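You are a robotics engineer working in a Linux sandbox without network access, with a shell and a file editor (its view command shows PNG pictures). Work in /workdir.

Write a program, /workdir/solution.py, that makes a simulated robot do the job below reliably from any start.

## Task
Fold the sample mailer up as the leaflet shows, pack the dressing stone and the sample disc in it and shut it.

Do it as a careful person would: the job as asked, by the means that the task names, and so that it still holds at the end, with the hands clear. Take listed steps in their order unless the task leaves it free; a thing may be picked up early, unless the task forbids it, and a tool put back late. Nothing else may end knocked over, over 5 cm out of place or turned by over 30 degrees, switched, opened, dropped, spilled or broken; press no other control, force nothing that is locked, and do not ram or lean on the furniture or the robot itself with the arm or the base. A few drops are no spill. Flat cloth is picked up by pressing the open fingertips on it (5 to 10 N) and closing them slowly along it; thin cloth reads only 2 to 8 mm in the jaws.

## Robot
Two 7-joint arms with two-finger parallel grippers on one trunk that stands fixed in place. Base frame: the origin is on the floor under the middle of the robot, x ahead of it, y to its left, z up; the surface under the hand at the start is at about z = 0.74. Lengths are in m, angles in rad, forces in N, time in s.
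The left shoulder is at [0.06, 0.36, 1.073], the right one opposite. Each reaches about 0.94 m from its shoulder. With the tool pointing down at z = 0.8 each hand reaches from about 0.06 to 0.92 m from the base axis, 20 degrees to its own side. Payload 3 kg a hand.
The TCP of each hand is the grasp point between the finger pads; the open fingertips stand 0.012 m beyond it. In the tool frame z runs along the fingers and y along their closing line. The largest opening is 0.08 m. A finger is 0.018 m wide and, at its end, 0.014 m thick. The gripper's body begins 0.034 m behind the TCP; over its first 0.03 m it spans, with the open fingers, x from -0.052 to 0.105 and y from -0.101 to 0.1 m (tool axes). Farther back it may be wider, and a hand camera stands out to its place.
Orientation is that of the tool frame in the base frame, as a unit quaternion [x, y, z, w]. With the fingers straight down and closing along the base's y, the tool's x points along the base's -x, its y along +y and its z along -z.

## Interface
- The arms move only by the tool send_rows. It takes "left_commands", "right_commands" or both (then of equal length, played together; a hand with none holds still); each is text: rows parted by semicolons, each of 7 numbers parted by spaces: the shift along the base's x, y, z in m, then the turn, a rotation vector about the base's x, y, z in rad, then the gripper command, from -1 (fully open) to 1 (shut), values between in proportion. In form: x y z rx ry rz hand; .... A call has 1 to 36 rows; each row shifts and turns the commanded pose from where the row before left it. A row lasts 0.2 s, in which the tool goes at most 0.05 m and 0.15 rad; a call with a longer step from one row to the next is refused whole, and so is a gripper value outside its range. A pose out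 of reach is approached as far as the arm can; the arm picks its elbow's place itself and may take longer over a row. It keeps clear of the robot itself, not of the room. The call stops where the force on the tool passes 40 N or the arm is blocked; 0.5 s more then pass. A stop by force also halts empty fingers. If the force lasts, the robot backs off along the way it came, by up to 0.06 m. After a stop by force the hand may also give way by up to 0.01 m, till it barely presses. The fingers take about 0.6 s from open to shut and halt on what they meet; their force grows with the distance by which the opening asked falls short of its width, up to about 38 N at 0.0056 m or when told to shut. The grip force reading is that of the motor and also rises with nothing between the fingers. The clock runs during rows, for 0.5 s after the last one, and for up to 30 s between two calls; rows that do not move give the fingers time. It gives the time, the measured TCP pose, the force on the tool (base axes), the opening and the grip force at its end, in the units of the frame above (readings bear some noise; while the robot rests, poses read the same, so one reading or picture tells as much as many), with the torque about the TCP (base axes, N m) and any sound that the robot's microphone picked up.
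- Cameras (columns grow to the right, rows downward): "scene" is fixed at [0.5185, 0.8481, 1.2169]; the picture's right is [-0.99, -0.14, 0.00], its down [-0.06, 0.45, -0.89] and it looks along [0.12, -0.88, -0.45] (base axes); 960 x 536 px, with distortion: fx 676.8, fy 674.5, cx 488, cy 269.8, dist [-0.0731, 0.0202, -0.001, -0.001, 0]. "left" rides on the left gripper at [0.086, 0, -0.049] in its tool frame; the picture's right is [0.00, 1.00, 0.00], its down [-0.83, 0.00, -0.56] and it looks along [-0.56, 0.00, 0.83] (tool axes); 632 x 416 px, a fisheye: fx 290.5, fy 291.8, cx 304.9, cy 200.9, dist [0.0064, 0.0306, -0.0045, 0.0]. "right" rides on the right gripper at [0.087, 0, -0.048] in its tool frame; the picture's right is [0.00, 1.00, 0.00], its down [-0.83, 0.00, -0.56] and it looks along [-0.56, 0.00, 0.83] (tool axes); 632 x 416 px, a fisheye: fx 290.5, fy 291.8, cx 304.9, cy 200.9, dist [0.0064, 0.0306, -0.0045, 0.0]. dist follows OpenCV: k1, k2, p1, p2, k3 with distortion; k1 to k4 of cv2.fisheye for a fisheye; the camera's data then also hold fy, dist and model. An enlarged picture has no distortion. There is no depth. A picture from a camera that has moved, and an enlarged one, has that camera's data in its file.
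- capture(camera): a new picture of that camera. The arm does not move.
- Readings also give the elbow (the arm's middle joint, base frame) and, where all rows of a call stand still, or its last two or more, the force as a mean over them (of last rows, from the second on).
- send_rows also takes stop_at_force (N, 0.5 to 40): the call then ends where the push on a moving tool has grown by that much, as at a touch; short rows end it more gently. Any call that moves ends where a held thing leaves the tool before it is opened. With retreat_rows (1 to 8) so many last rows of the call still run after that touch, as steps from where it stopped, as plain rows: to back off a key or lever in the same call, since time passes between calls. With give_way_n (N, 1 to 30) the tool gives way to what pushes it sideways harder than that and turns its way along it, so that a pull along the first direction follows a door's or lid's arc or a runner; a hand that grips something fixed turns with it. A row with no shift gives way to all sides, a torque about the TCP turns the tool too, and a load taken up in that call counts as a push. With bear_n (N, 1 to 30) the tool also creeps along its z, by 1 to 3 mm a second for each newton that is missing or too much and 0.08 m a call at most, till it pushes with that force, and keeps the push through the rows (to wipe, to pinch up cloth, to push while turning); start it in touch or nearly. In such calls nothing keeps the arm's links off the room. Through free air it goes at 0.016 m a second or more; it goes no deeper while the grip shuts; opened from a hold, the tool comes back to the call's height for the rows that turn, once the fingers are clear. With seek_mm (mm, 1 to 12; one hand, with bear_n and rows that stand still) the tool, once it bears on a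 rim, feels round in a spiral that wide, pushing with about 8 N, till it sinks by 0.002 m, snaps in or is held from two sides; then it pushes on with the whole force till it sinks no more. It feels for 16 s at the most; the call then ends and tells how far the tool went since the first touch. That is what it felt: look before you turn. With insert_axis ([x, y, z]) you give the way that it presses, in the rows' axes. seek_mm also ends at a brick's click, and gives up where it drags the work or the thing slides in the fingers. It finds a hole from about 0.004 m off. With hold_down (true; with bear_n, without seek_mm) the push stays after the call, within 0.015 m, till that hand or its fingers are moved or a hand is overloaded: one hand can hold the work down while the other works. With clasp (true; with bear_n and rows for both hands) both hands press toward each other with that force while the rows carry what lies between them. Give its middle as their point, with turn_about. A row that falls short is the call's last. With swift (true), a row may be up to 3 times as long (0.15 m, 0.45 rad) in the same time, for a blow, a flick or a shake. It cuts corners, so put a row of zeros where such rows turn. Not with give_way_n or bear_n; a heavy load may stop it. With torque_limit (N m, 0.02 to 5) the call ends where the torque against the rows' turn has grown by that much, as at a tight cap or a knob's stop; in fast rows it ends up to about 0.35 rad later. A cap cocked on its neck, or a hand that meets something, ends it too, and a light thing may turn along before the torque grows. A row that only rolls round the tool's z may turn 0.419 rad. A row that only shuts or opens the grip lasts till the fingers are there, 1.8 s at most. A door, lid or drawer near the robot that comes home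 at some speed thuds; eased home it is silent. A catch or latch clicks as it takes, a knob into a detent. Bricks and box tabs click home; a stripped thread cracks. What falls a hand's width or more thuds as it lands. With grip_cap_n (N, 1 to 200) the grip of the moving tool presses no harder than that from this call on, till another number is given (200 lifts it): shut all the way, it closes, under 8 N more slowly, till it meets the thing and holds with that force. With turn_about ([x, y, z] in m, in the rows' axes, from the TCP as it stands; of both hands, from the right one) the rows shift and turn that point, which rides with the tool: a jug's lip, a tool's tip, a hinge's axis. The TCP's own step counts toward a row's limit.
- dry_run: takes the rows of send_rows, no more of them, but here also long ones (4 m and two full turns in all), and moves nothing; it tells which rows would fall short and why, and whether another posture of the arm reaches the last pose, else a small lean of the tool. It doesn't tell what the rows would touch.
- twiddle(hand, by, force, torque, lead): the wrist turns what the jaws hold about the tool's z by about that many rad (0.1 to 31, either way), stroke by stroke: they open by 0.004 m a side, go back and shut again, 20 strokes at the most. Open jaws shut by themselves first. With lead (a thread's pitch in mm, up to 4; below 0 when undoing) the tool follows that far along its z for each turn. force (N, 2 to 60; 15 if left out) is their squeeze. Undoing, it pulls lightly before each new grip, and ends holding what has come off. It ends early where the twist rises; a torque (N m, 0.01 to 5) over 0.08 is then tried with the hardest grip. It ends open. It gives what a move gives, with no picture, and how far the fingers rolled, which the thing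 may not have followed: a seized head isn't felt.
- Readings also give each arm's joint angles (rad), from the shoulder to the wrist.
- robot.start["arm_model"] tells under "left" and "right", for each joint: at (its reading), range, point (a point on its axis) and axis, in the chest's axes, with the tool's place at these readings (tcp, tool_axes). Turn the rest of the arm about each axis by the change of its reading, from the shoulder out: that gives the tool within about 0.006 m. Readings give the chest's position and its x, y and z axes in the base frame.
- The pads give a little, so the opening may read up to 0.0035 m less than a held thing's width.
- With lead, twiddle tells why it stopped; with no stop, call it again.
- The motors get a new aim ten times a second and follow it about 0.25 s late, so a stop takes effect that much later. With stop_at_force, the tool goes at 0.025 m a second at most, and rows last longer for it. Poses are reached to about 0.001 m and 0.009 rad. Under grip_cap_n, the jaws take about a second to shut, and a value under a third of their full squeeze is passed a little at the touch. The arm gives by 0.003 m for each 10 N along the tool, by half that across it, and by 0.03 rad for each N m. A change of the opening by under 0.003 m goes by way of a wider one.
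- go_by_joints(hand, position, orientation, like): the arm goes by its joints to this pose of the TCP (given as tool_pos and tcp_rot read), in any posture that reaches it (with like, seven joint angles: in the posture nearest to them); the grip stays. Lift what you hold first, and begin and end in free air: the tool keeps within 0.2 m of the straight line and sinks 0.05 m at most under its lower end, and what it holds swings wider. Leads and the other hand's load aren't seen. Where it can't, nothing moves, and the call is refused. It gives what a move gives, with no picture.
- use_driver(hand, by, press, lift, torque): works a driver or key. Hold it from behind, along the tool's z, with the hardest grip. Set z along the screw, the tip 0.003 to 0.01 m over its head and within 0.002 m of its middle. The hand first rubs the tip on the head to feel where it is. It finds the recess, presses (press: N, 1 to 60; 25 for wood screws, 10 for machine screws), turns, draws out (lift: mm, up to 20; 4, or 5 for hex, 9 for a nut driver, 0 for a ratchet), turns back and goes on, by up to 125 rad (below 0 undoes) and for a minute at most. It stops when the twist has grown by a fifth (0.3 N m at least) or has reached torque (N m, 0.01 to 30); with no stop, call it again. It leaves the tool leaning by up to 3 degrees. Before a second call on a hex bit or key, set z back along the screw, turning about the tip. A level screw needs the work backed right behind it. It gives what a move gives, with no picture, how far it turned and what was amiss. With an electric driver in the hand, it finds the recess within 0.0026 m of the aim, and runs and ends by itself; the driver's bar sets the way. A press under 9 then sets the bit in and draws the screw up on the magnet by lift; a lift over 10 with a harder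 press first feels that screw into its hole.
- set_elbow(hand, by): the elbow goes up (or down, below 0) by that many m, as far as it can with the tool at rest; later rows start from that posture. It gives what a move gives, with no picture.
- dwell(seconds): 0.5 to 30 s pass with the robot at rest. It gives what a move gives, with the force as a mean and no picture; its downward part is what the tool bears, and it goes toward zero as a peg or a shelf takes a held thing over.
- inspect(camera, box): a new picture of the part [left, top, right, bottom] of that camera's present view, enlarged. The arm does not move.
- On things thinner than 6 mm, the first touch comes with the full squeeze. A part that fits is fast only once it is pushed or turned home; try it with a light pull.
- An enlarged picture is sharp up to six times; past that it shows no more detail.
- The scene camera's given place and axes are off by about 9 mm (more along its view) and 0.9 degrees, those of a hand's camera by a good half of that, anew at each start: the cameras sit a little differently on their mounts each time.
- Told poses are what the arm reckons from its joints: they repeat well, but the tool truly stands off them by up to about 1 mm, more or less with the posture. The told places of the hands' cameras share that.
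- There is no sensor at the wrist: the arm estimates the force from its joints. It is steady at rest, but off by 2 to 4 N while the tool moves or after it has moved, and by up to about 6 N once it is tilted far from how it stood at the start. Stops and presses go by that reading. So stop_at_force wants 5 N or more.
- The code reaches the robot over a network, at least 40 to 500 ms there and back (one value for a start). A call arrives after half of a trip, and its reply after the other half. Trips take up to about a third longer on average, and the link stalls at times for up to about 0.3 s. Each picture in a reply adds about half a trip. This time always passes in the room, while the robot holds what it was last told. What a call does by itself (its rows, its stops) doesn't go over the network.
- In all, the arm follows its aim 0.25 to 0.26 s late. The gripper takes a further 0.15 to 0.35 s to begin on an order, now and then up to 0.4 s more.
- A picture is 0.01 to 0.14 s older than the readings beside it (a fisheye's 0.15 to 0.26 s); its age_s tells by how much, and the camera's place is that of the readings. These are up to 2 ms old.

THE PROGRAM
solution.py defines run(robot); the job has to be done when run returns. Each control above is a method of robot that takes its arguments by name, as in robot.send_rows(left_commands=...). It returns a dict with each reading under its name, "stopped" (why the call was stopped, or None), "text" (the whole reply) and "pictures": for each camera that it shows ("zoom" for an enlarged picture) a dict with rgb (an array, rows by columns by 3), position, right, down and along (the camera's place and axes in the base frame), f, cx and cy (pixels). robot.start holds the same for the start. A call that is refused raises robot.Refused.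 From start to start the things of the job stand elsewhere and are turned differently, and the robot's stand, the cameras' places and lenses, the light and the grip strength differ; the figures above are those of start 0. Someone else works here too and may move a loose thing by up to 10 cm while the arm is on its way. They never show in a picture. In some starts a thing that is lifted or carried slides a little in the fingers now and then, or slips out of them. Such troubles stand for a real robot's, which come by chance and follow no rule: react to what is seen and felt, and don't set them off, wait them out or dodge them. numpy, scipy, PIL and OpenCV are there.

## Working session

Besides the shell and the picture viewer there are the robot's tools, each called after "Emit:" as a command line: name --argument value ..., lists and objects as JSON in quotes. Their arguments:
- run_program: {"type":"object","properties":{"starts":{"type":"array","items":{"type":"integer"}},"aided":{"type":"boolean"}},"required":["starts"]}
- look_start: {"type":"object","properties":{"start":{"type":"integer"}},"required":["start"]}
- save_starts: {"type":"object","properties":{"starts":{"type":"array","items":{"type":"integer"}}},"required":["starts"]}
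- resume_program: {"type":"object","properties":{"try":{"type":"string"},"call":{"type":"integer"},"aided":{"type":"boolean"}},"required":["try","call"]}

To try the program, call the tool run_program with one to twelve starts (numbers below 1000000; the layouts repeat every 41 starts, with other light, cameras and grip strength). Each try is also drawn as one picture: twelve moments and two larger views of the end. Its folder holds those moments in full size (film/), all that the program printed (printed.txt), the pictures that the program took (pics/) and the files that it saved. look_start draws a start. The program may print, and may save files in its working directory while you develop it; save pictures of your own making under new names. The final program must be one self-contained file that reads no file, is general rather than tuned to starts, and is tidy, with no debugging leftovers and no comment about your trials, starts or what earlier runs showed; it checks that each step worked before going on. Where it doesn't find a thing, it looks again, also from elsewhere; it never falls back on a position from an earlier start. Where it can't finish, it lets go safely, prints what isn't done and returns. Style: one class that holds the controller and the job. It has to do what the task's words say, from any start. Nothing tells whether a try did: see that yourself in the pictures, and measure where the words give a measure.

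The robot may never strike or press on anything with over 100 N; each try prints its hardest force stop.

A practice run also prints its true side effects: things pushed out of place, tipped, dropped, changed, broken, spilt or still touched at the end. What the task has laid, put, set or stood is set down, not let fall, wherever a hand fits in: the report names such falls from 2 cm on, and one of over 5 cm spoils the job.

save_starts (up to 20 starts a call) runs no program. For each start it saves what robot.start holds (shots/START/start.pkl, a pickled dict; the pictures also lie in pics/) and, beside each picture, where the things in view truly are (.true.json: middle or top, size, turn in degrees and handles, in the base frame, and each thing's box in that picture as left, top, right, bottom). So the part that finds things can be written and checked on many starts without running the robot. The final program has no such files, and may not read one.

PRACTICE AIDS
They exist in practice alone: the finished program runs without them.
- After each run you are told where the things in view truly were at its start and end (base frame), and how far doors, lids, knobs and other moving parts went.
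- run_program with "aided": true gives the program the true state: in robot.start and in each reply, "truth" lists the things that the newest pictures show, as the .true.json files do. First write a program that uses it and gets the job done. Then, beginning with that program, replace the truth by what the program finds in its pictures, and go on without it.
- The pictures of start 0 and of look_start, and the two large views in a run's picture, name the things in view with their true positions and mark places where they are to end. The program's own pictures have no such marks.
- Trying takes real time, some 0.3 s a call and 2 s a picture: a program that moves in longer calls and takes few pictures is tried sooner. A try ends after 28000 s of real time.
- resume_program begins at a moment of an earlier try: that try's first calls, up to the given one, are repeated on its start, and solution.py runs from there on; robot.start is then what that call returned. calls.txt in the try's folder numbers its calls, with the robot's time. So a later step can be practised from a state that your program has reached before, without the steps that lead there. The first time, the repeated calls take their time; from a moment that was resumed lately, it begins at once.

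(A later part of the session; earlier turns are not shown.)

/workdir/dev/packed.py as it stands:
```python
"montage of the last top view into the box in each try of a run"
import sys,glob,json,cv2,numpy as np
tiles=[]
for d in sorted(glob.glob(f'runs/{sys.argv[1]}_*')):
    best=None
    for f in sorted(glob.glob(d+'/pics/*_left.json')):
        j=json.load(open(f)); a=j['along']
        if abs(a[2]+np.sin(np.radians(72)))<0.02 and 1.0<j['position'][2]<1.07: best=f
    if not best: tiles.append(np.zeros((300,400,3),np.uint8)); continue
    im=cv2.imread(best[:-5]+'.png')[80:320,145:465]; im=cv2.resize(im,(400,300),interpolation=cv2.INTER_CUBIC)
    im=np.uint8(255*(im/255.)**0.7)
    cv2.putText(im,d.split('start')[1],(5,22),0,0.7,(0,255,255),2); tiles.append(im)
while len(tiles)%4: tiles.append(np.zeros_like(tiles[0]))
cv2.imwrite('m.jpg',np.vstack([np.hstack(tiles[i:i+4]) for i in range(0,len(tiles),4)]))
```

View /workdir/m.jpg

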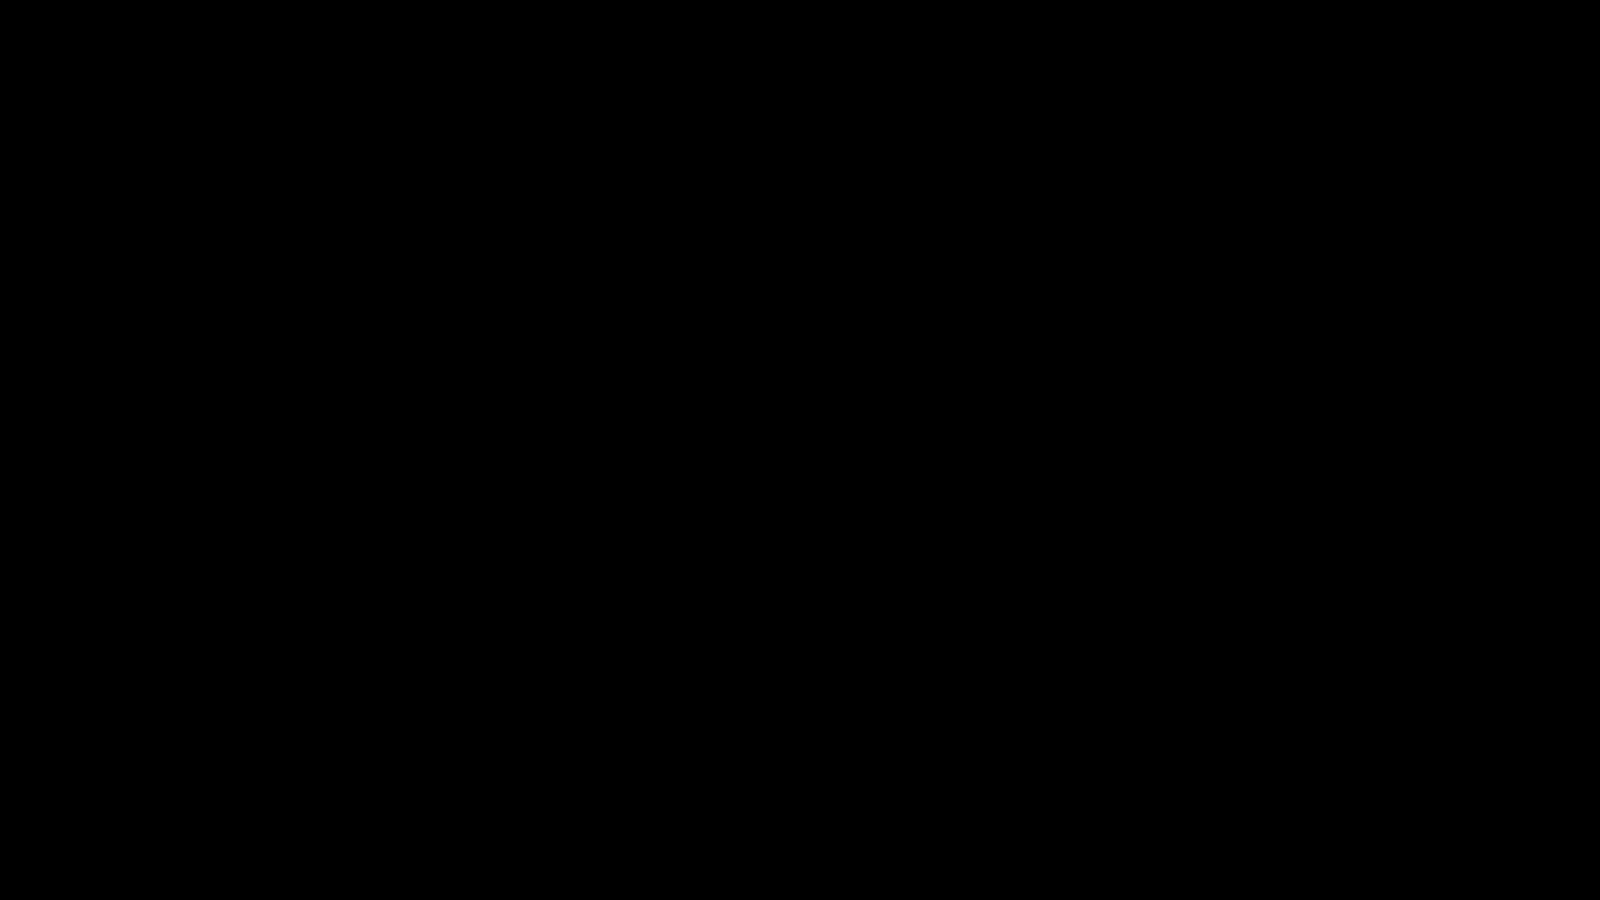

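```bash
cd /workdir && ls runs/066_start123/pics | grep png | tr '\n' ' '; f=$(ls runs/066_start123/pics/*_left.json | tail -5 | head -1); cat $f; ls runs/066_start123/film
```

```text
000_left.png 000_right.png 000_scene.png 003_left.png 004_right.png 008_left.png 009_right.png 013_left.png 014_right.png 017_left.png 018_right.png 023_right.png 037_left.png 050_left.png 051_right.png 055_left.png 056_right.png 068_left.png 069_right.png 090_right.png 094_right.png 110_left.png 111_right.png 131_left.png 132_right.png 150_left.png 151_right.png 164_left.png 165_right.png 189_right.png 192_right.png 221_left.png 224_left.png 232_left.png 235_left.png 260_left.png 263_left.png 298_right.png 301_right.png 314_right.png 317_right.png 321_right.png 332_right.png 335_right.png 338_right.png 345_left.png 346_right.png 350_left.png 361_left.png 362_right.png 365_left.png 384_left.png 388_left.png 409_right.png 412_right.png 418_left.png 419_right.png 432_right.png 435_right.png 448_left.png 449_right.png 452_left.png 453_right.png {"position": [0.4416, 0.217, 1.0751], "right": [0.8214, 0.5703, -0.0012], "down": [0.384, -0.5515, 0.7405], "along": [0.4217, -0.6087, -0.6721], "f": 290.5, "cx": 304.9, "cy": 200.9, "fy": 291.8, "dist": [0.0064, 0.0306, -0.0045, 0.0], "model": "fisheye", "age_s": 0.218}00_0s.png
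01_49s.png
02_82s.png
03_108s.png
04_142s.png
05_203s.png
06_271s.png
07_379s.png
08_478s.png
09_590s.png
10_814s.png
11_877s.png
```

```bash
cd /workdir && cat runs/066_start123/pics/365_left.json; sed -i 's/abs(a\[2\]+np.sin(np.radians(72)))<0.02 and 1.0<j\[.position.\]\[2\]<1.07/abs(a[2]+0.913)<0.02 and 1.0<j["position"][2]<1.07/' dev/packed.py; python3 dev/packed.py 066
```

```text
{"position": [0.5515, 0.0919, 1.0361], "right": [0.9853, 0.1712, -0.0021], "down": [0.1571, -0.8989, 0.409], "along": [0.0682, -0.4033, -0.9126], "f": 290.5, "cx": 304.9, "cy": 200.9, "fy": 291.8, "dist": [0.0064, 0.0306, -0.0045, 0.0], "model": "fisheye", "age_s": 0.232}
```

View /workdir/m.jpg

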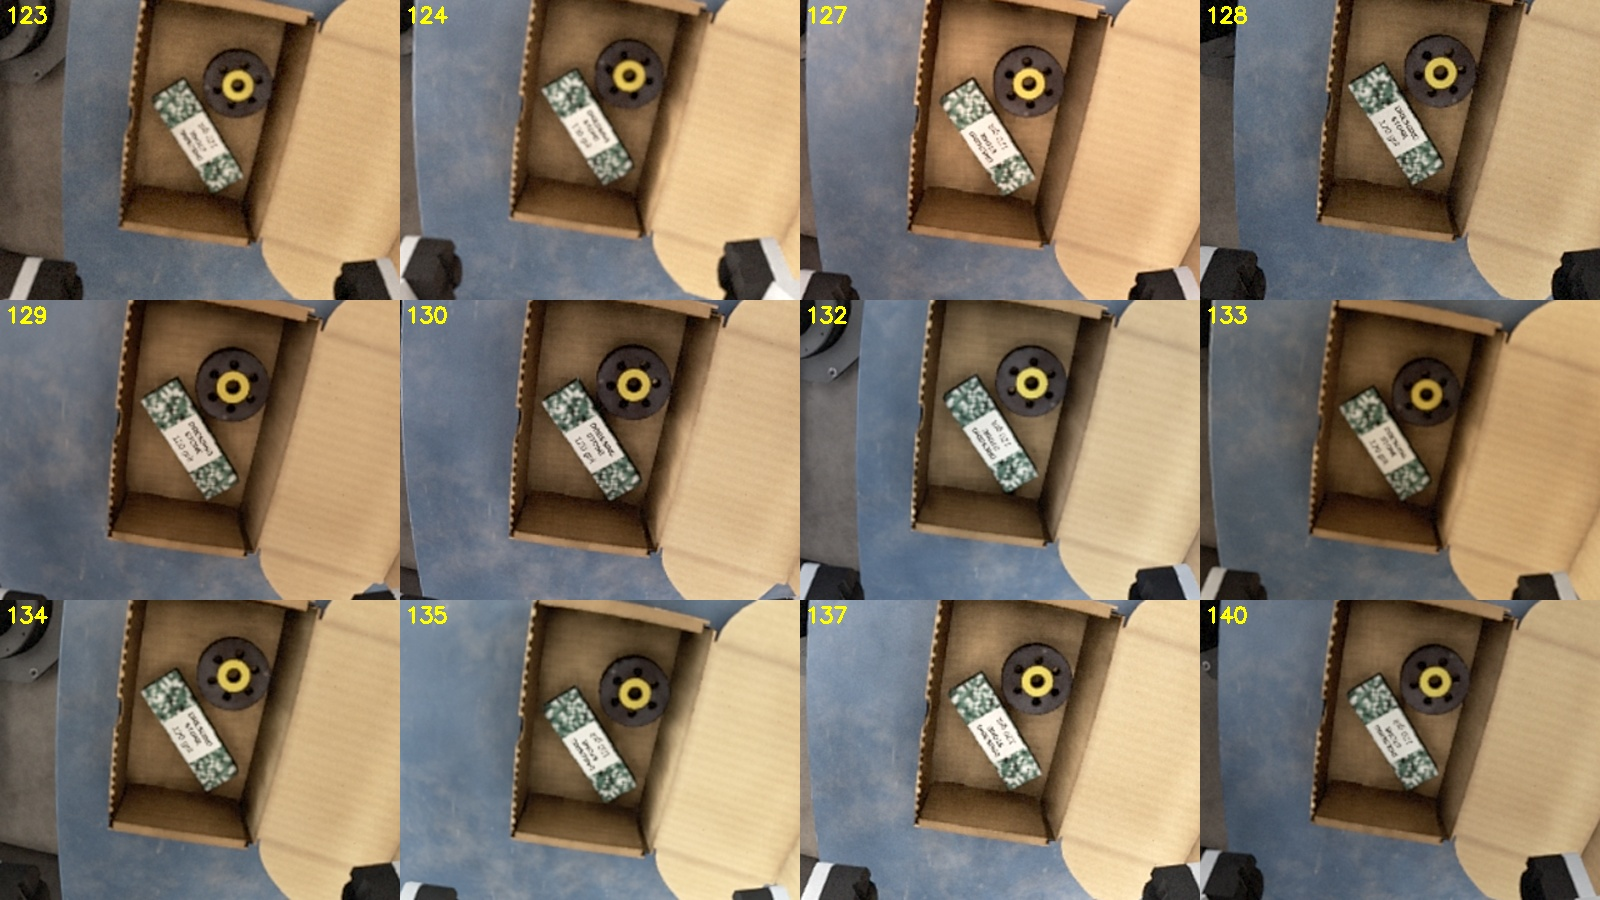

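```bash
cd /workdir && cat > dev/ends.py <<'E'
import sys,glob,cv2,numpy as np
tiles=[]
for d in sorted(glob.glob(f'runs/{sys.argv[1]}_*')):
    im=cv2.imread(sorted(glob.glob(d+'/film/*.png'))[-1]); h,w=im.shape[:2]
    im=cv2.resize(im[:, int(w*.03):int(w*.78)],(400,300),interpolation=cv2.INTER_AREA)
    im=np.uint8(255*(im/255.)**0.8)
    cv2.putText(im,d.split('start')[1],(5,22),0,0.7,(0,255,255),2); tiles.append(im)
while len(tiles)%4: tiles.append(np.zeros_like(tiles[0]))
cv2.imwrite('m2.jpg',np.vstack([np.hstack(tiles[i:i+4]) for i in range(0,len(tiles),4)]))
E
python3 dev/ends.py 066; for s in 127 130 135 140; do echo == $s; ls runs/066_start$s/pics | grep png | sed 's/_\(.\).*/\1/' | tr '\n' ' '; echo; done
```

```text
== 127
000l 000r 000s 003l 004r 008l 009r 012l 013r 017l 018r 023r 037l 049l 050r 055l 068l 069r 073l 074r 084l 085r 109l 112l 127l 128r 148l 149r 168l 169r 182l 183r 204r 207r 236l 239l 247l 250l 283l 286l 321r 324r 337r 340r 344r 355r 358r 361r 368l 369r 373l 384l 385r 388l 407l 410l 431r 434r 441l 442r 454r 458r 470l 471r 475l 476r 
== 130
000l 000r 000s 003l 004r 008l 009r 013l 014r 017l 018r 023l 036l 037r 042l 045l 049l 061l 062r 066l 067r 079l 080r 102l 105l 121l 122r 142l 143r 161l 162r 175l 176r 200r 203r 232l 235l 243l 246l 274l 277l 311r 314r 327r 330r 334r 345r 348r 351r 358l 359r 363l 374l 375r 378l 397l 400l 422r 425r 433l 434r 447r 450r 463l 464r 467l 468r 
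== 135
000l 000r 000s 003l 004r 008l 009r 012l 013r 017l 018r 023l 036l 037r 042l 045l 049l 061l 062r 066l 067r 079l 080r 104l 107l 123l 124r 141l 142r 161l 162r 175l 176r 200r 203r 232l 235l 243l 246l 271l 274l 308r 312r 324r 328r 332r 343r 346r 349r 356l 357r 361l 372l 373r 376l 395l 398l 419r 422r 429l 430r 442r 446r 458l 459r 463l 464r 
== 140
000l 000r 000s 003l 004r 008l 009r 013l 014r 017l 018r 023l 036l 037r 041l 042r 054l 055r 059l 060r 071l 072r 094r 098r 114l 115r 135l 136r 154l 155r 168l 169r 191r 194r 223l 226l 234l 237l 265l 268l 299r 302r 315r 318r 322r 333r 336r 339r 348l 349r 353l 364l 365r 368l 387l 390l 412r 415r 421l 422r 435r 438r 451l 452r 455l 456r 
```

View /workdir/m2.jpg

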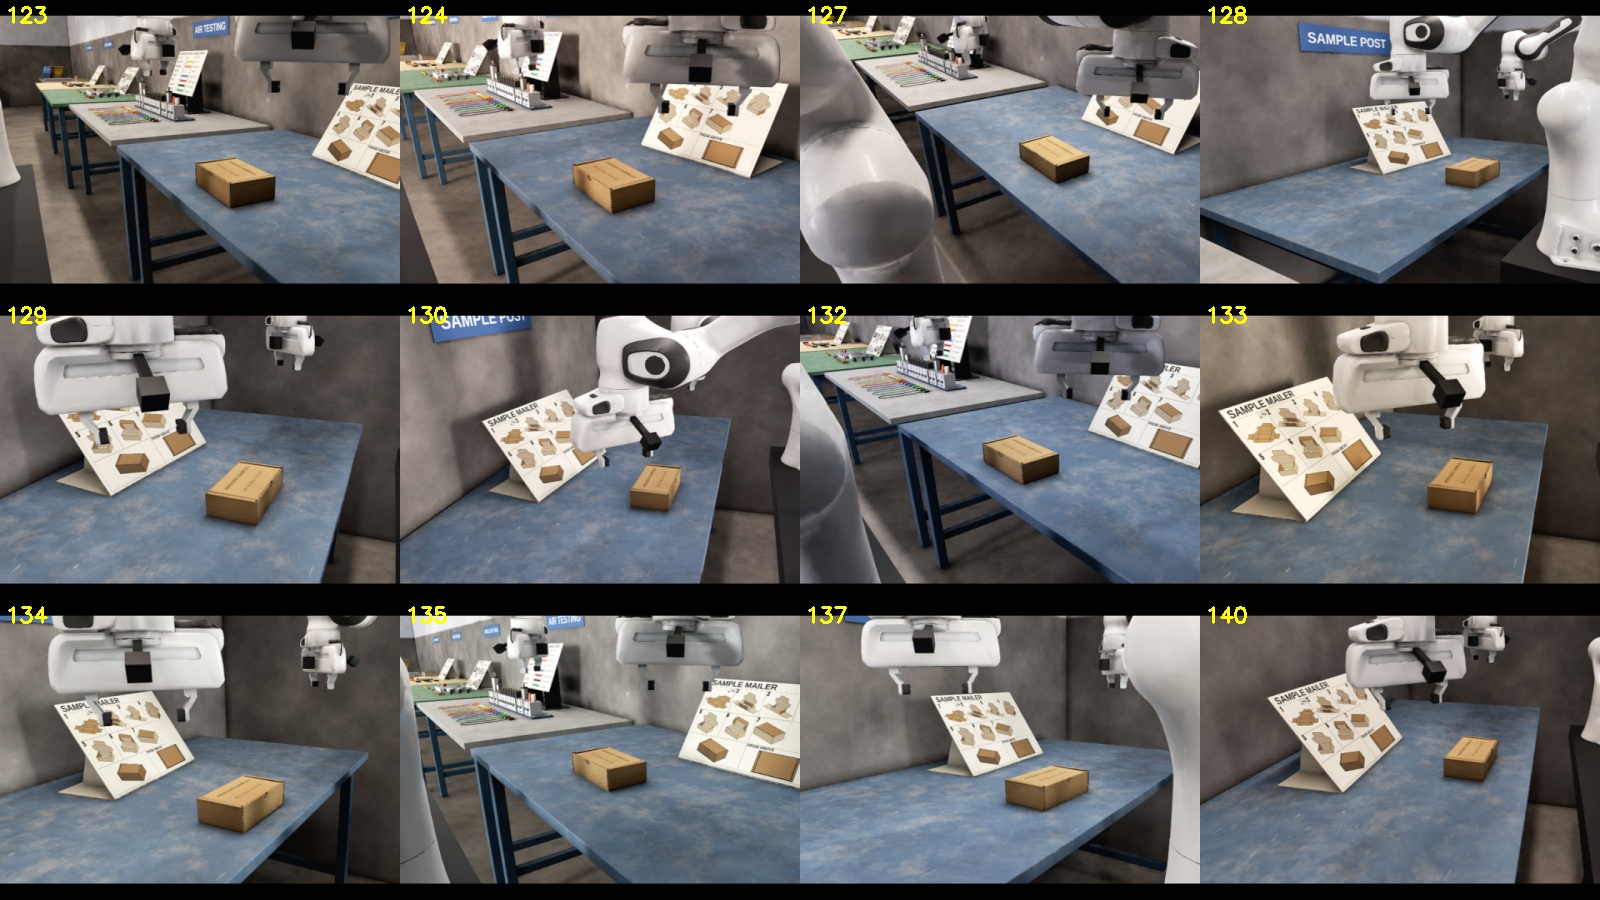

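Emit:
run_program --starts '[166,167,172,177,179,180,182,183,184,185,186,187]'

```text
start 166: the program ran to its end; ended at 848 s after 411 calls; force stops 0; side effects: none; picture: runs/067_start166/film.png
truly, at the start (base frame, m): sample mailer middle [0.559, 0.039, 0.741], turned -107.0 degrees; dressing stone middle [0.581, -0.271, 0.748], turned 101.0 degrees; sample mailer inside top [0.563, 0.037, 0.743], turned -107.0 degrees; sample disc middle [0.604, 0.355, 0.748], turned 100.0 degrees; sample mailer right inner wall middle [0.501, -0.144, 0.741], turned to 0.0 degrees (shut 90.0, open 0.0); sample mailer right wall top middle [0.511, -0.112, 0.741], turned to 0.0 degrees (shut 90.0, open 0.0); sample mailer right outer wall middle [0.522, -0.08, 0.741], turned to -0.0 degrees (shut 90.0, open 0.0); sample mailer right back ear middle [0.604, -0.095, 0.741], turned to 0.0 degrees (shut 90.0, open 0.0); sample mailer left inner wall middle [0.616, 0.221, 0.741], turned to 0.0 degrees (shut 90.0, open 0.0); sample mailer left wall top middle [0.606, 0.189, 0.741], turned to 0.0 degrees (shut 90.0, open 0.0); sample mailer left front ear middle [0.514, 0.172, 0.741], turned to -0.0 degrees (shut 90.0, open 0.0); sample mailer left outer wall middle [0.596, 0.157, 0.741], turned to -0.0 degrees (shut 90.0, open 0.0); sample mailer right front ear middle [0.445, -0.045, 0.741], turned to -0.0 degrees (shut 90.0, open 0.0); sample mailer right lid wing middle [0.687, -0.111, 0.741], turned to 0.0 degrees (shut 90.0, open 0.0); sample mailer left back ear middle [0.672, 0.122, 0.741], turned to 0.0 degrees (shut 90.0, open 0.0); sample mailer back wall middle [0.64, 0.013, 0.741], turned to -0.0 degrees (shut 90.0, open 0.0)
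truly, at the end (base frame, m): sample mailer right wall top middle [0.555, -0.094, 0.803], turned to 87.7 degrees (shut 90.0, open 0.0); sample mailer left wall top middle [0.563, 0.086, 0.803], turned to 85.9 degrees (shut 90.0, open 0.0); sample mailer right outer wall middle [0.555, -0.097, 0.772], turned to 89.5 degrees (shut 90.0, open 0.0); sample mailer right lid wing middle [0.556, -0.084, 0.78], turned to 94.7 degrees (shut 90.0, open 0.0); sample mailer right inner wall middle [0.556, -0.09, 0.773], turned to 91.6 degrees (shut 90.0, open 0.0); sample mailer left outer wall middle [0.563, 0.09, 0.772], turned to 89.6 degrees (shut 90.0, open 0.0); sample mailer left lid wing middle [0.563, 0.076, 0.78], turned to 95.0 degrees (shut 90.0, open 0.0); sample mailer lid middle [0.56, -0.004, 0.802], turned to 89.4 degrees (shut 90.0, open 0.0); sample mailer tuck flap middle [0.508, -0.002, 0.775], turned to 90.2 degrees (shut 90.0, open 0.0); sample mailer front wall middle [0.505, -0.002, 0.772], turned to 89.4 degrees (shut 90.0, open 0.0); sample mailer back wall middle [0.613, -0.006, 0.772], turned to 90.9 degrees (shut 90.0, open 0.0)
truly, parts that move: sample mailer right inner wall turns from 90 (shut) to 0 (open) degrees: 0 at the start, 0 to 111 on the way, 91.6 at the end; sample mailer right wall top turns from 90 (shut) to 0 (open) degrees: 0 at the start, -0.3 to 98 on the way, 87.7 at the end; sample mailer right outer wall turns from 90 (shut) to 0 (open) degrees: -0 at the start, -0.7 to 90.5 on the way, 89.5 at the end; sample mailer right back ear turns from 90 (shut) to 0 (open) degrees: 0 at the start, -27.9 to 158.7 on the way, 89.5 at the end; sample mailer left inner wall turns from 90 (shut) to 0 (open) degrees: 0 at the start, 0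 to 111.2 on the way, 93.4 at the end; sample mailer left wall top turns from 90 (shut) to 0 (open) degrees: 0 at the start, 0 to 97.7 on the way, 85.9 at the end; sample mailer left front ear turns from 90 (shut) to 0 (open) degrees: -0 at the start, -23.6 to 159.4 on the way, 89.5 at the end; sample mailer left outer wall turns from 90 (shut) to 0 (open) degrees: -0 at the start, -0 to 90.5 on the way, 89.6 at the end
The mailer is folded, packed and shut.

start 167: the program ran to its end; ended at 881 s after 409 calls; force stops 0; side effects: none; picture: runs/067_start167/film.png
truly, at the start (base frame, m): sample mailer middle [0.611, -0.01, 0.741], turned 66.0 degrees; dressing stone middle [0.499, -0.341, 0.748], turned -94.0 degrees; sample mailer inside top [0.607, -0.008, 0.743], turned 66.0 degrees; sample disc middle [0.49, 0.344, 0.748], turned -67.0 degrees; sample mailer left inner wall middle [0.534, -0.185, 0.741], turned to 0.0 degrees (shut 90.0, open 0.0); sample mailer left wall top middle [0.548, -0.155, 0.741], turned to 0.0 degrees (shut 90.0, open 0.0); sample mailer right back ear middle [0.58, 0.127, 0.741], turned to 0.0 degrees (shut 90.0, open 0.0); sample mailer left outer wall middle [0.561, -0.124, 0.741], turned to -0.0 degrees (shut 90.0, open 0.0); sample mailer right lid wing middle [0.499, 0.153, 0.741], turned to 0.0 degrees (shut 90.0, open 0.0); sample mailer right inner wall middle [0.687, 0.165, 0.741], turned to 0.0 degrees (shut 90.0, open 0.0); sample mailer right wall top middle [0.674, 0.135, 0.741], turned to 0.0 degrees (shut 90.0, open 0.0); sample mailer left back ear middle [0.489, -0.081, 0.741], turned to 0.0 degrees (shut 90.0, open 0.0); sample mailer right outer wall middle [0.66, 0.104, 0.741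], turned to -0.0 degrees (shut 90.0, open 0.0); sample mailer left front ear middle [0.641, -0.147, 0.741], turned to -0.0 degrees (shut 90.0, open 0.0); sample mailer back wall middle [0.533, 0.024, 0.741], turned to -0.0 degrees (shut 90.0, open 0.0); sample mailer left lid wing middle [0.415, -0.039, 0.741], turned to 0.0 degrees (shut 90.0, open 0.0)
truly, at the end (base frame, m): sample mailer left wall top middle [0.496, 0.093, 0.803], turned to 86.9 degrees (shut 90.0, open 0.0); sample mailer right wall top middle [0.49, -0.088, 0.803], turned to 85.7 degrees (shut 90.0, open 0.0); sample mailer left outer wall middle [0.496, 0.096, 0.772], turned to 89.6 degrees (shut 90.0, open 0.0); sample mailer right outer wall middle [0.49, -0.091, 0.772], turned to 89.6 degrees (shut 90.0, open 0.0); sample mailer left inner wall middle [0.496, 0.089, 0.773], turned to 92.4 degrees (shut 90.0, open 0.0); sample mailer right inner wall middle [0.49, -0.084, 0.773], turned to 93.6 degrees (shut 90.0, open 0.0); sample mailer lid middle [0.493, 0.003, 0.801], turned to 90.6 degrees (shut 90.0, open 0.0); sample mailer front wall middle [0.438, 0.004, 0.772], turned to 89.1 degrees (shut 90.0, open 0.0)
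truly, parts that move: sample mailer left inner wall turns from 90 (shut) to 0 (open) degrees: 0 at the start, -0.1 to 111.2 on the way, 92.4 at the end; sample mailer left wall top turns from 90 (shut) to 0 (open) degrees: 0 at the start, -0.2 to 98.2 on the way, 86.9 at the end; sample mailer right back ear turns from 90 (shut) to 0 (open) degrees: 0 at the start, -32.9 to 159.6 on the way, 89.5 at the end; sample mailer left outer wall turns from 90 (shut) to 0 (open) degrees: -0 at the start, -0.5 to 90.5 on the way, 89.6 at the end; sample mailer right lid wing turns from 90 (shut) to 0 (open) degrees: 0 at the start, 0 to 164.6 on the way, 96.4 at the end; sample mailer right inner wall turns from 90 (shut) to 0 (open) degrees: 0 at the start, -0.1 to 111.7 on the way, 93.6 at the end; sample mailer right wall top turns from 90 (shut) to 0 (open) degrees: 0 at the start, -0.1 to 98.3 on the way, 85.7 at the end; sample mailer left back ear turns from 90 (shut) to 0 (open) degrees: 0 at the start, -32.9 to 160.1 on the way, 89.5 at the end
The mailer is folded, packed and shut.

start 172: the program ran to its end; ended at 958 s after 404 calls; force stops 0; side effects: none; picture: runs/067_start172/film.png
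truly, at the start (base frame, m): sample mailer middle [0.488, -0.017, 0.741], turned -130.0 degrees; dressing stone middle [0.442, -0.325, 0.748], turned -114.0 degrees; sample mailer inside top [0.491, -0.02, 0.743], turned -130.0 degrees; sample disc middle [0.355, 0.366, 0.748], turned -69.0 degrees; sample mailer left inner wall middle [0.61, 0.13, 0.741], turned to 0.0 degrees (shut 90.0, open 0.0); sample mailer left wall top middle [0.589, 0.104, 0.741], turned to 0.0 degrees (shut 90.0, open 0.0); sample mailer left outer wall middle [0.567, 0.078, 0.741], turned to -0.0 degrees (shut 90.0, open 0.0); sample mailer left front ear middle [0.497, 0.123, 0.741], turned to -0.0 degrees (shut 90.0, open 0.0); sample mailer right lid wing middle [0.55, -0.205, 0.741], turned to 0.0 degrees (shut 90.0, open 0.0); sample mailer left back ear middle [0.624, 0.017, 0.741], turned to 0.0 degrees (shut 90.0, open 0.0); sample mailer right back ear middle [0.479, -0.158, 0.741], turned to 0.0 degrees (shut 90.0, open 0.0); sample mailer lid middle [0.616, -0.124, 0.741], turned to -0.0 degrees (shut 90.0, open 0.0); sample mailer tuck flap middle [0.677, -0.175, 0.741], turned to -0.0 degrees (shut 90.0, open 0.0); sample mailer back wall middle [0.553, -0.071, 0.741], turned to -0.0 degrees (shut 90.0, open 0.0); sample mailer right wall top middle [0.387, -0.138, 0.741], turned to 0.0 degrees (shut 90.0, open 0.0); sample mailer right outer wall middle [0.408, -0.112, 0.741], turned to -0.0 degrees (shut 90.0, open 0.0)
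truly, at the end (base frame, m): sample mailer left wall top middle [0.533, 0.092, 0.803], turned to 82.1 degrees (shut 90.0, open 0.0); sample mailer right wall top middle [0.527, -0.088, 0.803], turned to 82.9 degrees (shut 90.0, open 0.0); sample mailer left outer wall middle [0.534, 0.095, 0.772], turned to 89.6 degrees (shut 90.0, open 0.0); sample mailer right outer wall middle [0.527, -0.092, 0.772], turned to 89.6 degrees (shut 90.0, open 0.0); sample mailer left inner wall middle [0.533, 0.088, 0.773], turned to 97.1 degrees (shut 90.0, open 0.0); sample mailer right inner wall middle [0.527, -0.085, 0.773], turned to 96.3 degrees (shut 90.0, open 0.0); sample mailer right lid wing middle [0.528, -0.078, 0.779], turned to 95.4 degrees (shut 90.0, open 0.0); sample mailer lid middle [0.53, 0.002, 0.801], turned to 90.0 degrees (shut 90.0, open 0.0); sample mailer tuck flap middle [0.479, 0.004, 0.773], turned to 89.7 degrees (shut 90.0, open 0.0); sample mailer front wall middle [0.476, 0.004, 0.772], turned to 89.1 degrees (shut 90.0, open 0.0)
truly, parts that move: sample mailer left inner wall turns from 90 (shut) to 0 (open) degrees: 0 at the start, 0 to 103.3 on the way, 97.1 at the end; sample mailer left wall top turns from 90 (shut) to 0 (open) degrees: 0 at the start, 0 to 98.6 on the way, 82.1 at the end; sample mailer left outer wall turns from 90 (shut) to 0 (open) degrees: -0 at the start, -0 to 90.5 on the way, 89.6 at the end; sample mailer left front ear turns from 90 (shut) to 0 (open) degrees: -0 at the start, -25.1 to 158.8 on the way, 89.6 at the end; sample mailer right lid wing turns from 90 (shut) to 0 (open) degrees: 0 at the start, 0 to 162.5 on the way, 95.4 at the end; sample mailer left back ear turns from 90 (shut) to 0 (open) degrees: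 0 at the start, -34.9 to 160.8 on the way, 89.9 at the end; sample mailer right back ear turns from 90 (shut) to 0 (open) degrees: 0 at the start, -34.9 to 160.9 on the way, 89.5 at the end; sample mailer lid turns from 90 (shut) to 0 (open) degrees: -0 at the start, -109.7 to 90 on the way, 90 at the end
The mailer is folded, packed and shut.

start 177: the program ran to its end; ended at 1001 s after 427 calls; force stops 0; side effects: none; picture: runs/067_start177/film.png
truly, at the start (base frame, m): sample mailer middle [0.63, -0.123, 0.741], turned -29.0 degrees; dressing stone middle [0.6, -0.431, 0.748], turned -21.0 degrees; sample mailer inside top [0.632, -0.119, 0.743], turned -29.0 degrees; sample disc middle [0.575, 0.126, 0.748], turned -160.0 degrees; sample mailer left lid wing middle [0.619, 0.075, 0.741], turned to 0.0 degrees (shut 90.0, open 0.0); sample mailer left back ear middle [0.57, 0.005, 0.741], turned to 0.0 degrees (shut 90.0, open 0.0); sample mailer left inner wall middle [0.462, -0.031, 0.741], turned to 0.0 degrees (shut 90.0, open 0.0); sample mailer left wall top middle [0.492, -0.047, 0.741], turned to 0.0 degrees (shut 90.0, open 0.0); sample mailer left outer wall middle [0.521, -0.063, 0.741], turned to -0.0 degrees (shut 90.0, open 0.0); sample mailer lid middle [0.71, 0.024, 0.741], turned to -0.0 degrees (shut 90.0, open 0.0); sample mailer back wall middle [0.671, -0.048, 0.741], turned to -0.0 degrees (shut 90.0, open 0.0); sample mailer tuck flap middle [0.748, 0.094, 0.741], turned to -0.0 degrees (shut 90.0, open 0.0); sample mailer left front ear middle [0.491, -0.141, 0.741], turned to -0.0 degrees (shut 90.0, open 0.0); sample mailer front wall middle [0.59, -0.196, 0.741], turned to 0.0 degrees (shut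 90.0, open 0.0); sample mailer right lid wing middle [0.802, -0.025, 0.741], turned to 0.0 degrees (shut 90.0, open 0.0); sample mailer right front ear middle [0.69, -0.25, 0.741], turned to -0.0 degrees (shut 90.0, open 0.0)
truly, at the end (base frame, m): sample mailer right wall top middle [0.565, -0.091, 0.803], turned to 81.3 degrees (shut 90.0, open 0.0); sample mailer left wall top middle [0.573, 0.089, 0.803], turned to 86.4 degrees (shut 90.0, open 0.0); sample mailer right front ear middle [0.532, -0.09, 0.773], turned to 89.5 degrees (shut 90.0, open 0.0); sample mailer left front ear middle [0.54, 0.09, 0.773], turned to 89.5 degrees (shut 90.0, open 0.0); sample mailer right outer wall middle [0.565, -0.094, 0.772], turned to 89.6 degrees (shut 90.0, open 0.0); sample mailer left outer wall middle [0.574, 0.092, 0.772], turned to 89.6 degrees (shut 90.0, open 0.0); sample mailer right inner wall middle [0.565, -0.087, 0.774], turned to 97.9 degrees (shut 90.0, open 0.0); sample mailer left lid wing middle [0.573, 0.079, 0.779], turned to 94.4 degrees (shut 90.0, open 0.0); sample mailer lid middle [0.569, -0.001, 0.801], turned to 90.4 degrees (shut 90.0, open 0.0); sample mailer tuck flap middle [0.518, 0.001, 0.772], turned to 89.0 degrees (shut 90.0, open 0.0); sample mailer front wall middle [0.512, 0.002, 0.772], turned to 84.7 degrees (shut 90.0, open 0.0); sample mailer back wall middle [0.622, -0.004, 0.772], turned to 91.3 degrees (shut 90.0, open 0.0)
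truly, parts that move: sample mailer left lid wing turns from 90 (shut) to 0 (open) degrees: 0 at the start, 0 to 160.8 on the way, 94.4 at the end; sample mailer left back ear turns from 90 (shut) to 0 (open) degrees: 0 at the start, -34.6 to 162.7 on the way, 89.5 at the end; sample mailer left inner wall turns from 90 (shut) to 0 (open) degrees: 0 at the start, 0 to 111.1 on the way, 92.9 at the end; sample mailer left wall top turns from 90 (shut) to 0 (open) degrees: 0 at the start, -0.3 to 98.3 on the way, 86.4 at the end; sample mailer left outer wall turns from 90 (shut) to 0 (open) degrees: -0 at the start, -0.6 to 90.6 on the way, 89.6 at the end; sample mailer lid turns from 90 (shut) to 0 (open) degrees: -0 at the start, -111.7 to 90.4 on the way, 90.4 at the end; sample mailer back wall turns from 90 (shut) to 0 (open) degrees: -0 at the start, -0 to 149.7 on the way, 91.3 at the end; sample mailer tuck flap turns from 90 (shut) to 0 (open) degrees: -0 at the start, -3.5 to 111.8 on the way, 89 at the end
Setback: stopped in row 9 (right hand): the held thing left the tool; the commanded pose is now the measured one
Setback: stopped in row 10 (right hand): the held thing left the tool; the commanded pose is now the measured one
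The mailer is folded, packed and shut.

start 179: the program ran to its end; ended at 855 s after 405 calls; force stops 0; side effects: none; picture: runs/067_start179/film.png
truly, at the start (base frame, m): sample mailer middle [0.471, 0.053, 0.741], turned -60.0 degrees; dressing stone middle [0.655, -0.211, 0.748], turned 15.0 degrees; sample mailer inside top [0.474, 0.055, 0.743], turned -60.0 degrees; sample disc middle [0.548, 0.359, 0.748], turned 87.0 degrees; sample mailer right inner wall middle [0.566, -0.113, 0.741], turned to 0.0 degrees (shut 90.0, open 0.0); sample mailer right wall top middle [0.55, -0.084, 0.741], turned to 0.0 degrees (shut 90.0, open 0.0); sample mailer left lid wing middle [0.564, 0.227, 0.741], turned to 0.0 degrees (shut 90.0, open 0.0); sample mailer right outer wall middle [0.533, -0.054, 0.741], turned to -0.0 degrees (shut 90.0, open 0.0); sample mailer right front ear middle [0.455, -0.087, 0.741], turned to -0.0 degrees (shut 90.0, open 0.0); sample mailer left back ear middle [0.486, 0.193, 0.741], turned to 0.0 degrees (shut 90.0, open 0.0); sample mailer right back ear middle [0.599, -0.004, 0.741], turned to 0.0 degrees (shut 90.0, open 0.0); sample mailer tuck flap middle [0.684, 0.176, 0.741], turned to -0.0 degrees (shut 90.0, open 0.0); sample mailer lid middle [0.616, 0.137, 0.741], turned to -0.0 degrees (shut 90.0, open 0.0); sample mailer left inner wall middle [0.375, 0.219, 0.741], turned to 0.0 degrees (shut 90.0, open 0.0); sample mailer left wall top middle [0.392, 0.19, 0.741], turned to 0.0 degrees (shut 90.0, open 0.0); sample mailer left outer wall middle [0.409, 0.16, 0.741], turned to -0.0 degrees (shut 90.0, open 0.0)
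truly, at the end (base frame, m): sample mailer left wall top middle [0.519, 0.091, 0.803], turned to 81.4 degrees (shut 90.0, open 0.0); sample mailer right wall top middle [0.513, -0.09, 0.803], turned to 81.0 degrees (shut 90.0, open 0.0); sample mailer left outer wall middle [0.519, 0.094, 0.772], turned to 89.6 degrees (shut 90.0, open 0.0); sample mailer right outer wall middle [0.513, -0.093, 0.772], turned to 89.6 degrees (shut 90.0, open 0.0); sample mailer left inner wall middle [0.519, 0.087, 0.774], turned to 97.8 degrees (shut 90.0, open 0.0); sample mailer right inner wall middle [0.513, -0.086, 0.774], turned to 98.2 degrees (shut 90.0, open 0.0); sample mailer lid middle [0.516, 0.0, 0.801], turned to 89.9 degrees (shut 90.0, open 0.0); sample mailer tuck flap middle [0.464, 0.002, 0.773], turned to 89.7 degrees (shut 90.0, open 0.0); sample mailer front wall middle [0.461, 0.002, 0.772], turned to 89.1 degrees (shut 90.0, open 0.0)
truly, parts that move: sample mailer right inner wall turns from 90 (shut) to 0 (open) degrees: 0 at the start, 0 to 111.1 on the way, 98.2 at the end; sample mailer right wall top turns from 90 (shut) to 0 (open) degrees: 0 at the start, -0.1 to 98.4 on the way, 81 at the end; sample mailer left lid wing turns from 90 (shut) to 0 (open) degrees: 0 at the start, 0 to 162.6 on the way, 94.6 at the end; sample mailer right outer wall turns from 90 (shut) to 0 (open) degrees: -0 at the start, -0.1 to 90.5 on the way, 89.6 at the end; sample mailer right front ear turns from 90 (shut) to 0 (open) degrees: -0 at the start, -25.8 to 158.7 on the way, 89.5 at the end; sample mailer left back ear turns from 90 (shut) to 0 (open) degrees: 0 at the start, -35.7 to 161.8 on the way, 89.5 at the end; sample mailer right back ear turns from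 90 (shut) to 0 (open) degrees: 0 at the start, -35.7 to 161.6 on the way, 89.5 at the end; sample mailer tuck flap turns from 90 (shut) to 0 (open) degrees: -0 at the start, -0 to 111.6 on the way, 89.7 at the end
The mailer is folded, packed and shut.

start 180: the program ran to its end; ended at 971 s after 410 calls; force stops 0; side effects: none; picture: runs/067_start180/film.png
truly, at the start (base frame, m): sample mailer middle [0.529, 0.054, 0.741], turned -108.0 degrees; dressing stone middle [0.575, -0.263, 0.748], turned 28.0 degrees; sample mailer inside top [0.533, 0.053, 0.743], turned -108.0 degrees; sample disc middle [0.755, 0.285, 0.748], turned 93.0 degrees; sample mailer left inner wall middle [0.588, 0.236, 0.741], turned to 0.0 degrees (shut 90.0, open 0.0); sample mailer left wall top middle [0.578, 0.205, 0.741], turned to 0.0 degrees (shut 90.0, open 0.0); sample mailer left outer wall middle [0.567, 0.172, 0.741], turned to -0.0 degrees (shut 90.0, open 0.0); sample mailer left front ear middle [0.485, 0.188, 0.741], turned to -0.0 degrees (shut 90.0, open 0.0); sample mailer right inner wall middle [0.471, -0.128, 0.741], turned to 0.0 degrees (shut 90.0, open 0.0); sample mailer left back ear middle [0.643, 0.137, 0.741], turned to 0.0 degrees (shut 90.0, open 0.0); sample mailer right wall top middle [0.481, -0.096, 0.741], turned to 0.0 degrees (shut 90.0, open 0.0); sample mailer right back ear middle [0.574, -0.079, 0.741], turned to 0.0 degrees (shut 90.0, open 0.0); sample mailer right outer wall middle [0.492, -0.064, 0.741], turned to -0.0 degrees (shut 90.0, open 0.0); sample mailer right lid wing middle [0.657, -0.096, 0.741], turned to 0.0 degrees (shut 90.0, open 0.0); sample mailer right front ear middle [0.416, -0.029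, 0.741], turned to -0.0 degrees (shut 90.0, open 0.0); sample mailer left lid wing middle [0.721, 0.102, 0.741], turned to 0.0 degrees (shut 90.0, open 0.0)
truly, at the end (base frame, m): sample mailer middle [0.569, 0.004, 0.741], turned -90.0 degrees; sample mailer left wall top middle [0.569, 0.094, 0.803], turned to 84.0 degrees (shut 90.0, open 0.0); sample mailer right wall top middle [0.568, -0.086, 0.803], turned to 83.7 degrees (shut 90.0, open 0.0); sample mailer left outer wall middle [0.569, 0.097, 0.772], turned to 89.6 degrees (shut 90.0, open 0.0); sample mailer left lid wing middle [0.569, 0.084, 0.78], turned to 93.9 degrees (shut 90.0, open 0.0); sample mailer left inner wall middle [0.569, 0.09, 0.773], turned to 95.3 degrees (shut 90.0, open 0.0); sample mailer right outer wall middle [0.568, -0.09, 0.772], turned to 89.6 degrees (shut 90.0, open 0.0); sample mailer right lid wing middle [0.568, -0.076, 0.78], turned to 94.6 degrees (shut 90.0, open 0.0); sample mailer lid middle [0.569, 0.004, 0.802], turned to 89.4 degrees (shut 90.0, open 0.0); sample mailer tuck flap middle [0.517, 0.004, 0.775], turned to 90.2 degrees (shut 90.0, open 0.0); sample mailer front wall middle [0.514, 0.004, 0.772], turned to 89.4 degrees (shut 90.0, open 0.0); sample mailer back wall middle [0.622, 0.004, 0.772], turned to 91.0 degrees (shut 90.0, open 0.0)
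truly, parts that move: sample mailer left inner wall turns from 90 (shut) to 0 (open) degrees: 0 at the start, 0 to 110 on the way, 95.3 at the end; sample mailer left wall top turns from 90 (shut) to 0 (open) degrees: 0 at the start, 0 to 98.4 on the way, 84 at the end; sample mailer left outer wall turns from 90 (shut) to 0 (open) degrees: -0 at the start, -0 to 90.5 on the way, 89.6 at the end; sample mailer left front ear turns from 90 (shut) to 0 (open) degrees: -0 at the start, -23.6 to 158.4 on the way, 89.5 at the end; sample mailer right inner wall turns from 90 (shut) to 0 (open) degrees: 0 at the start, 0 to 109.9 on the way, 95.5 at the end; sample mailer left back ear turns from 90 (shut) to 0 (open) degrees: 0 at the start, -34.4 to 160.9 on the way, 89.5 at the end; sample mailer right wall top turns from 90 (shut) to 0 (open) degrees: 0 at the start, -0.4 to 98.4 on the way, 83.7 at the end; sample mailer right back ear turns from 90 (shut) to 0 (open) degrees: 0 at the start, -34.4 to 160 on the way, 89.5 at the end
The mailer is folded, packed and shut.

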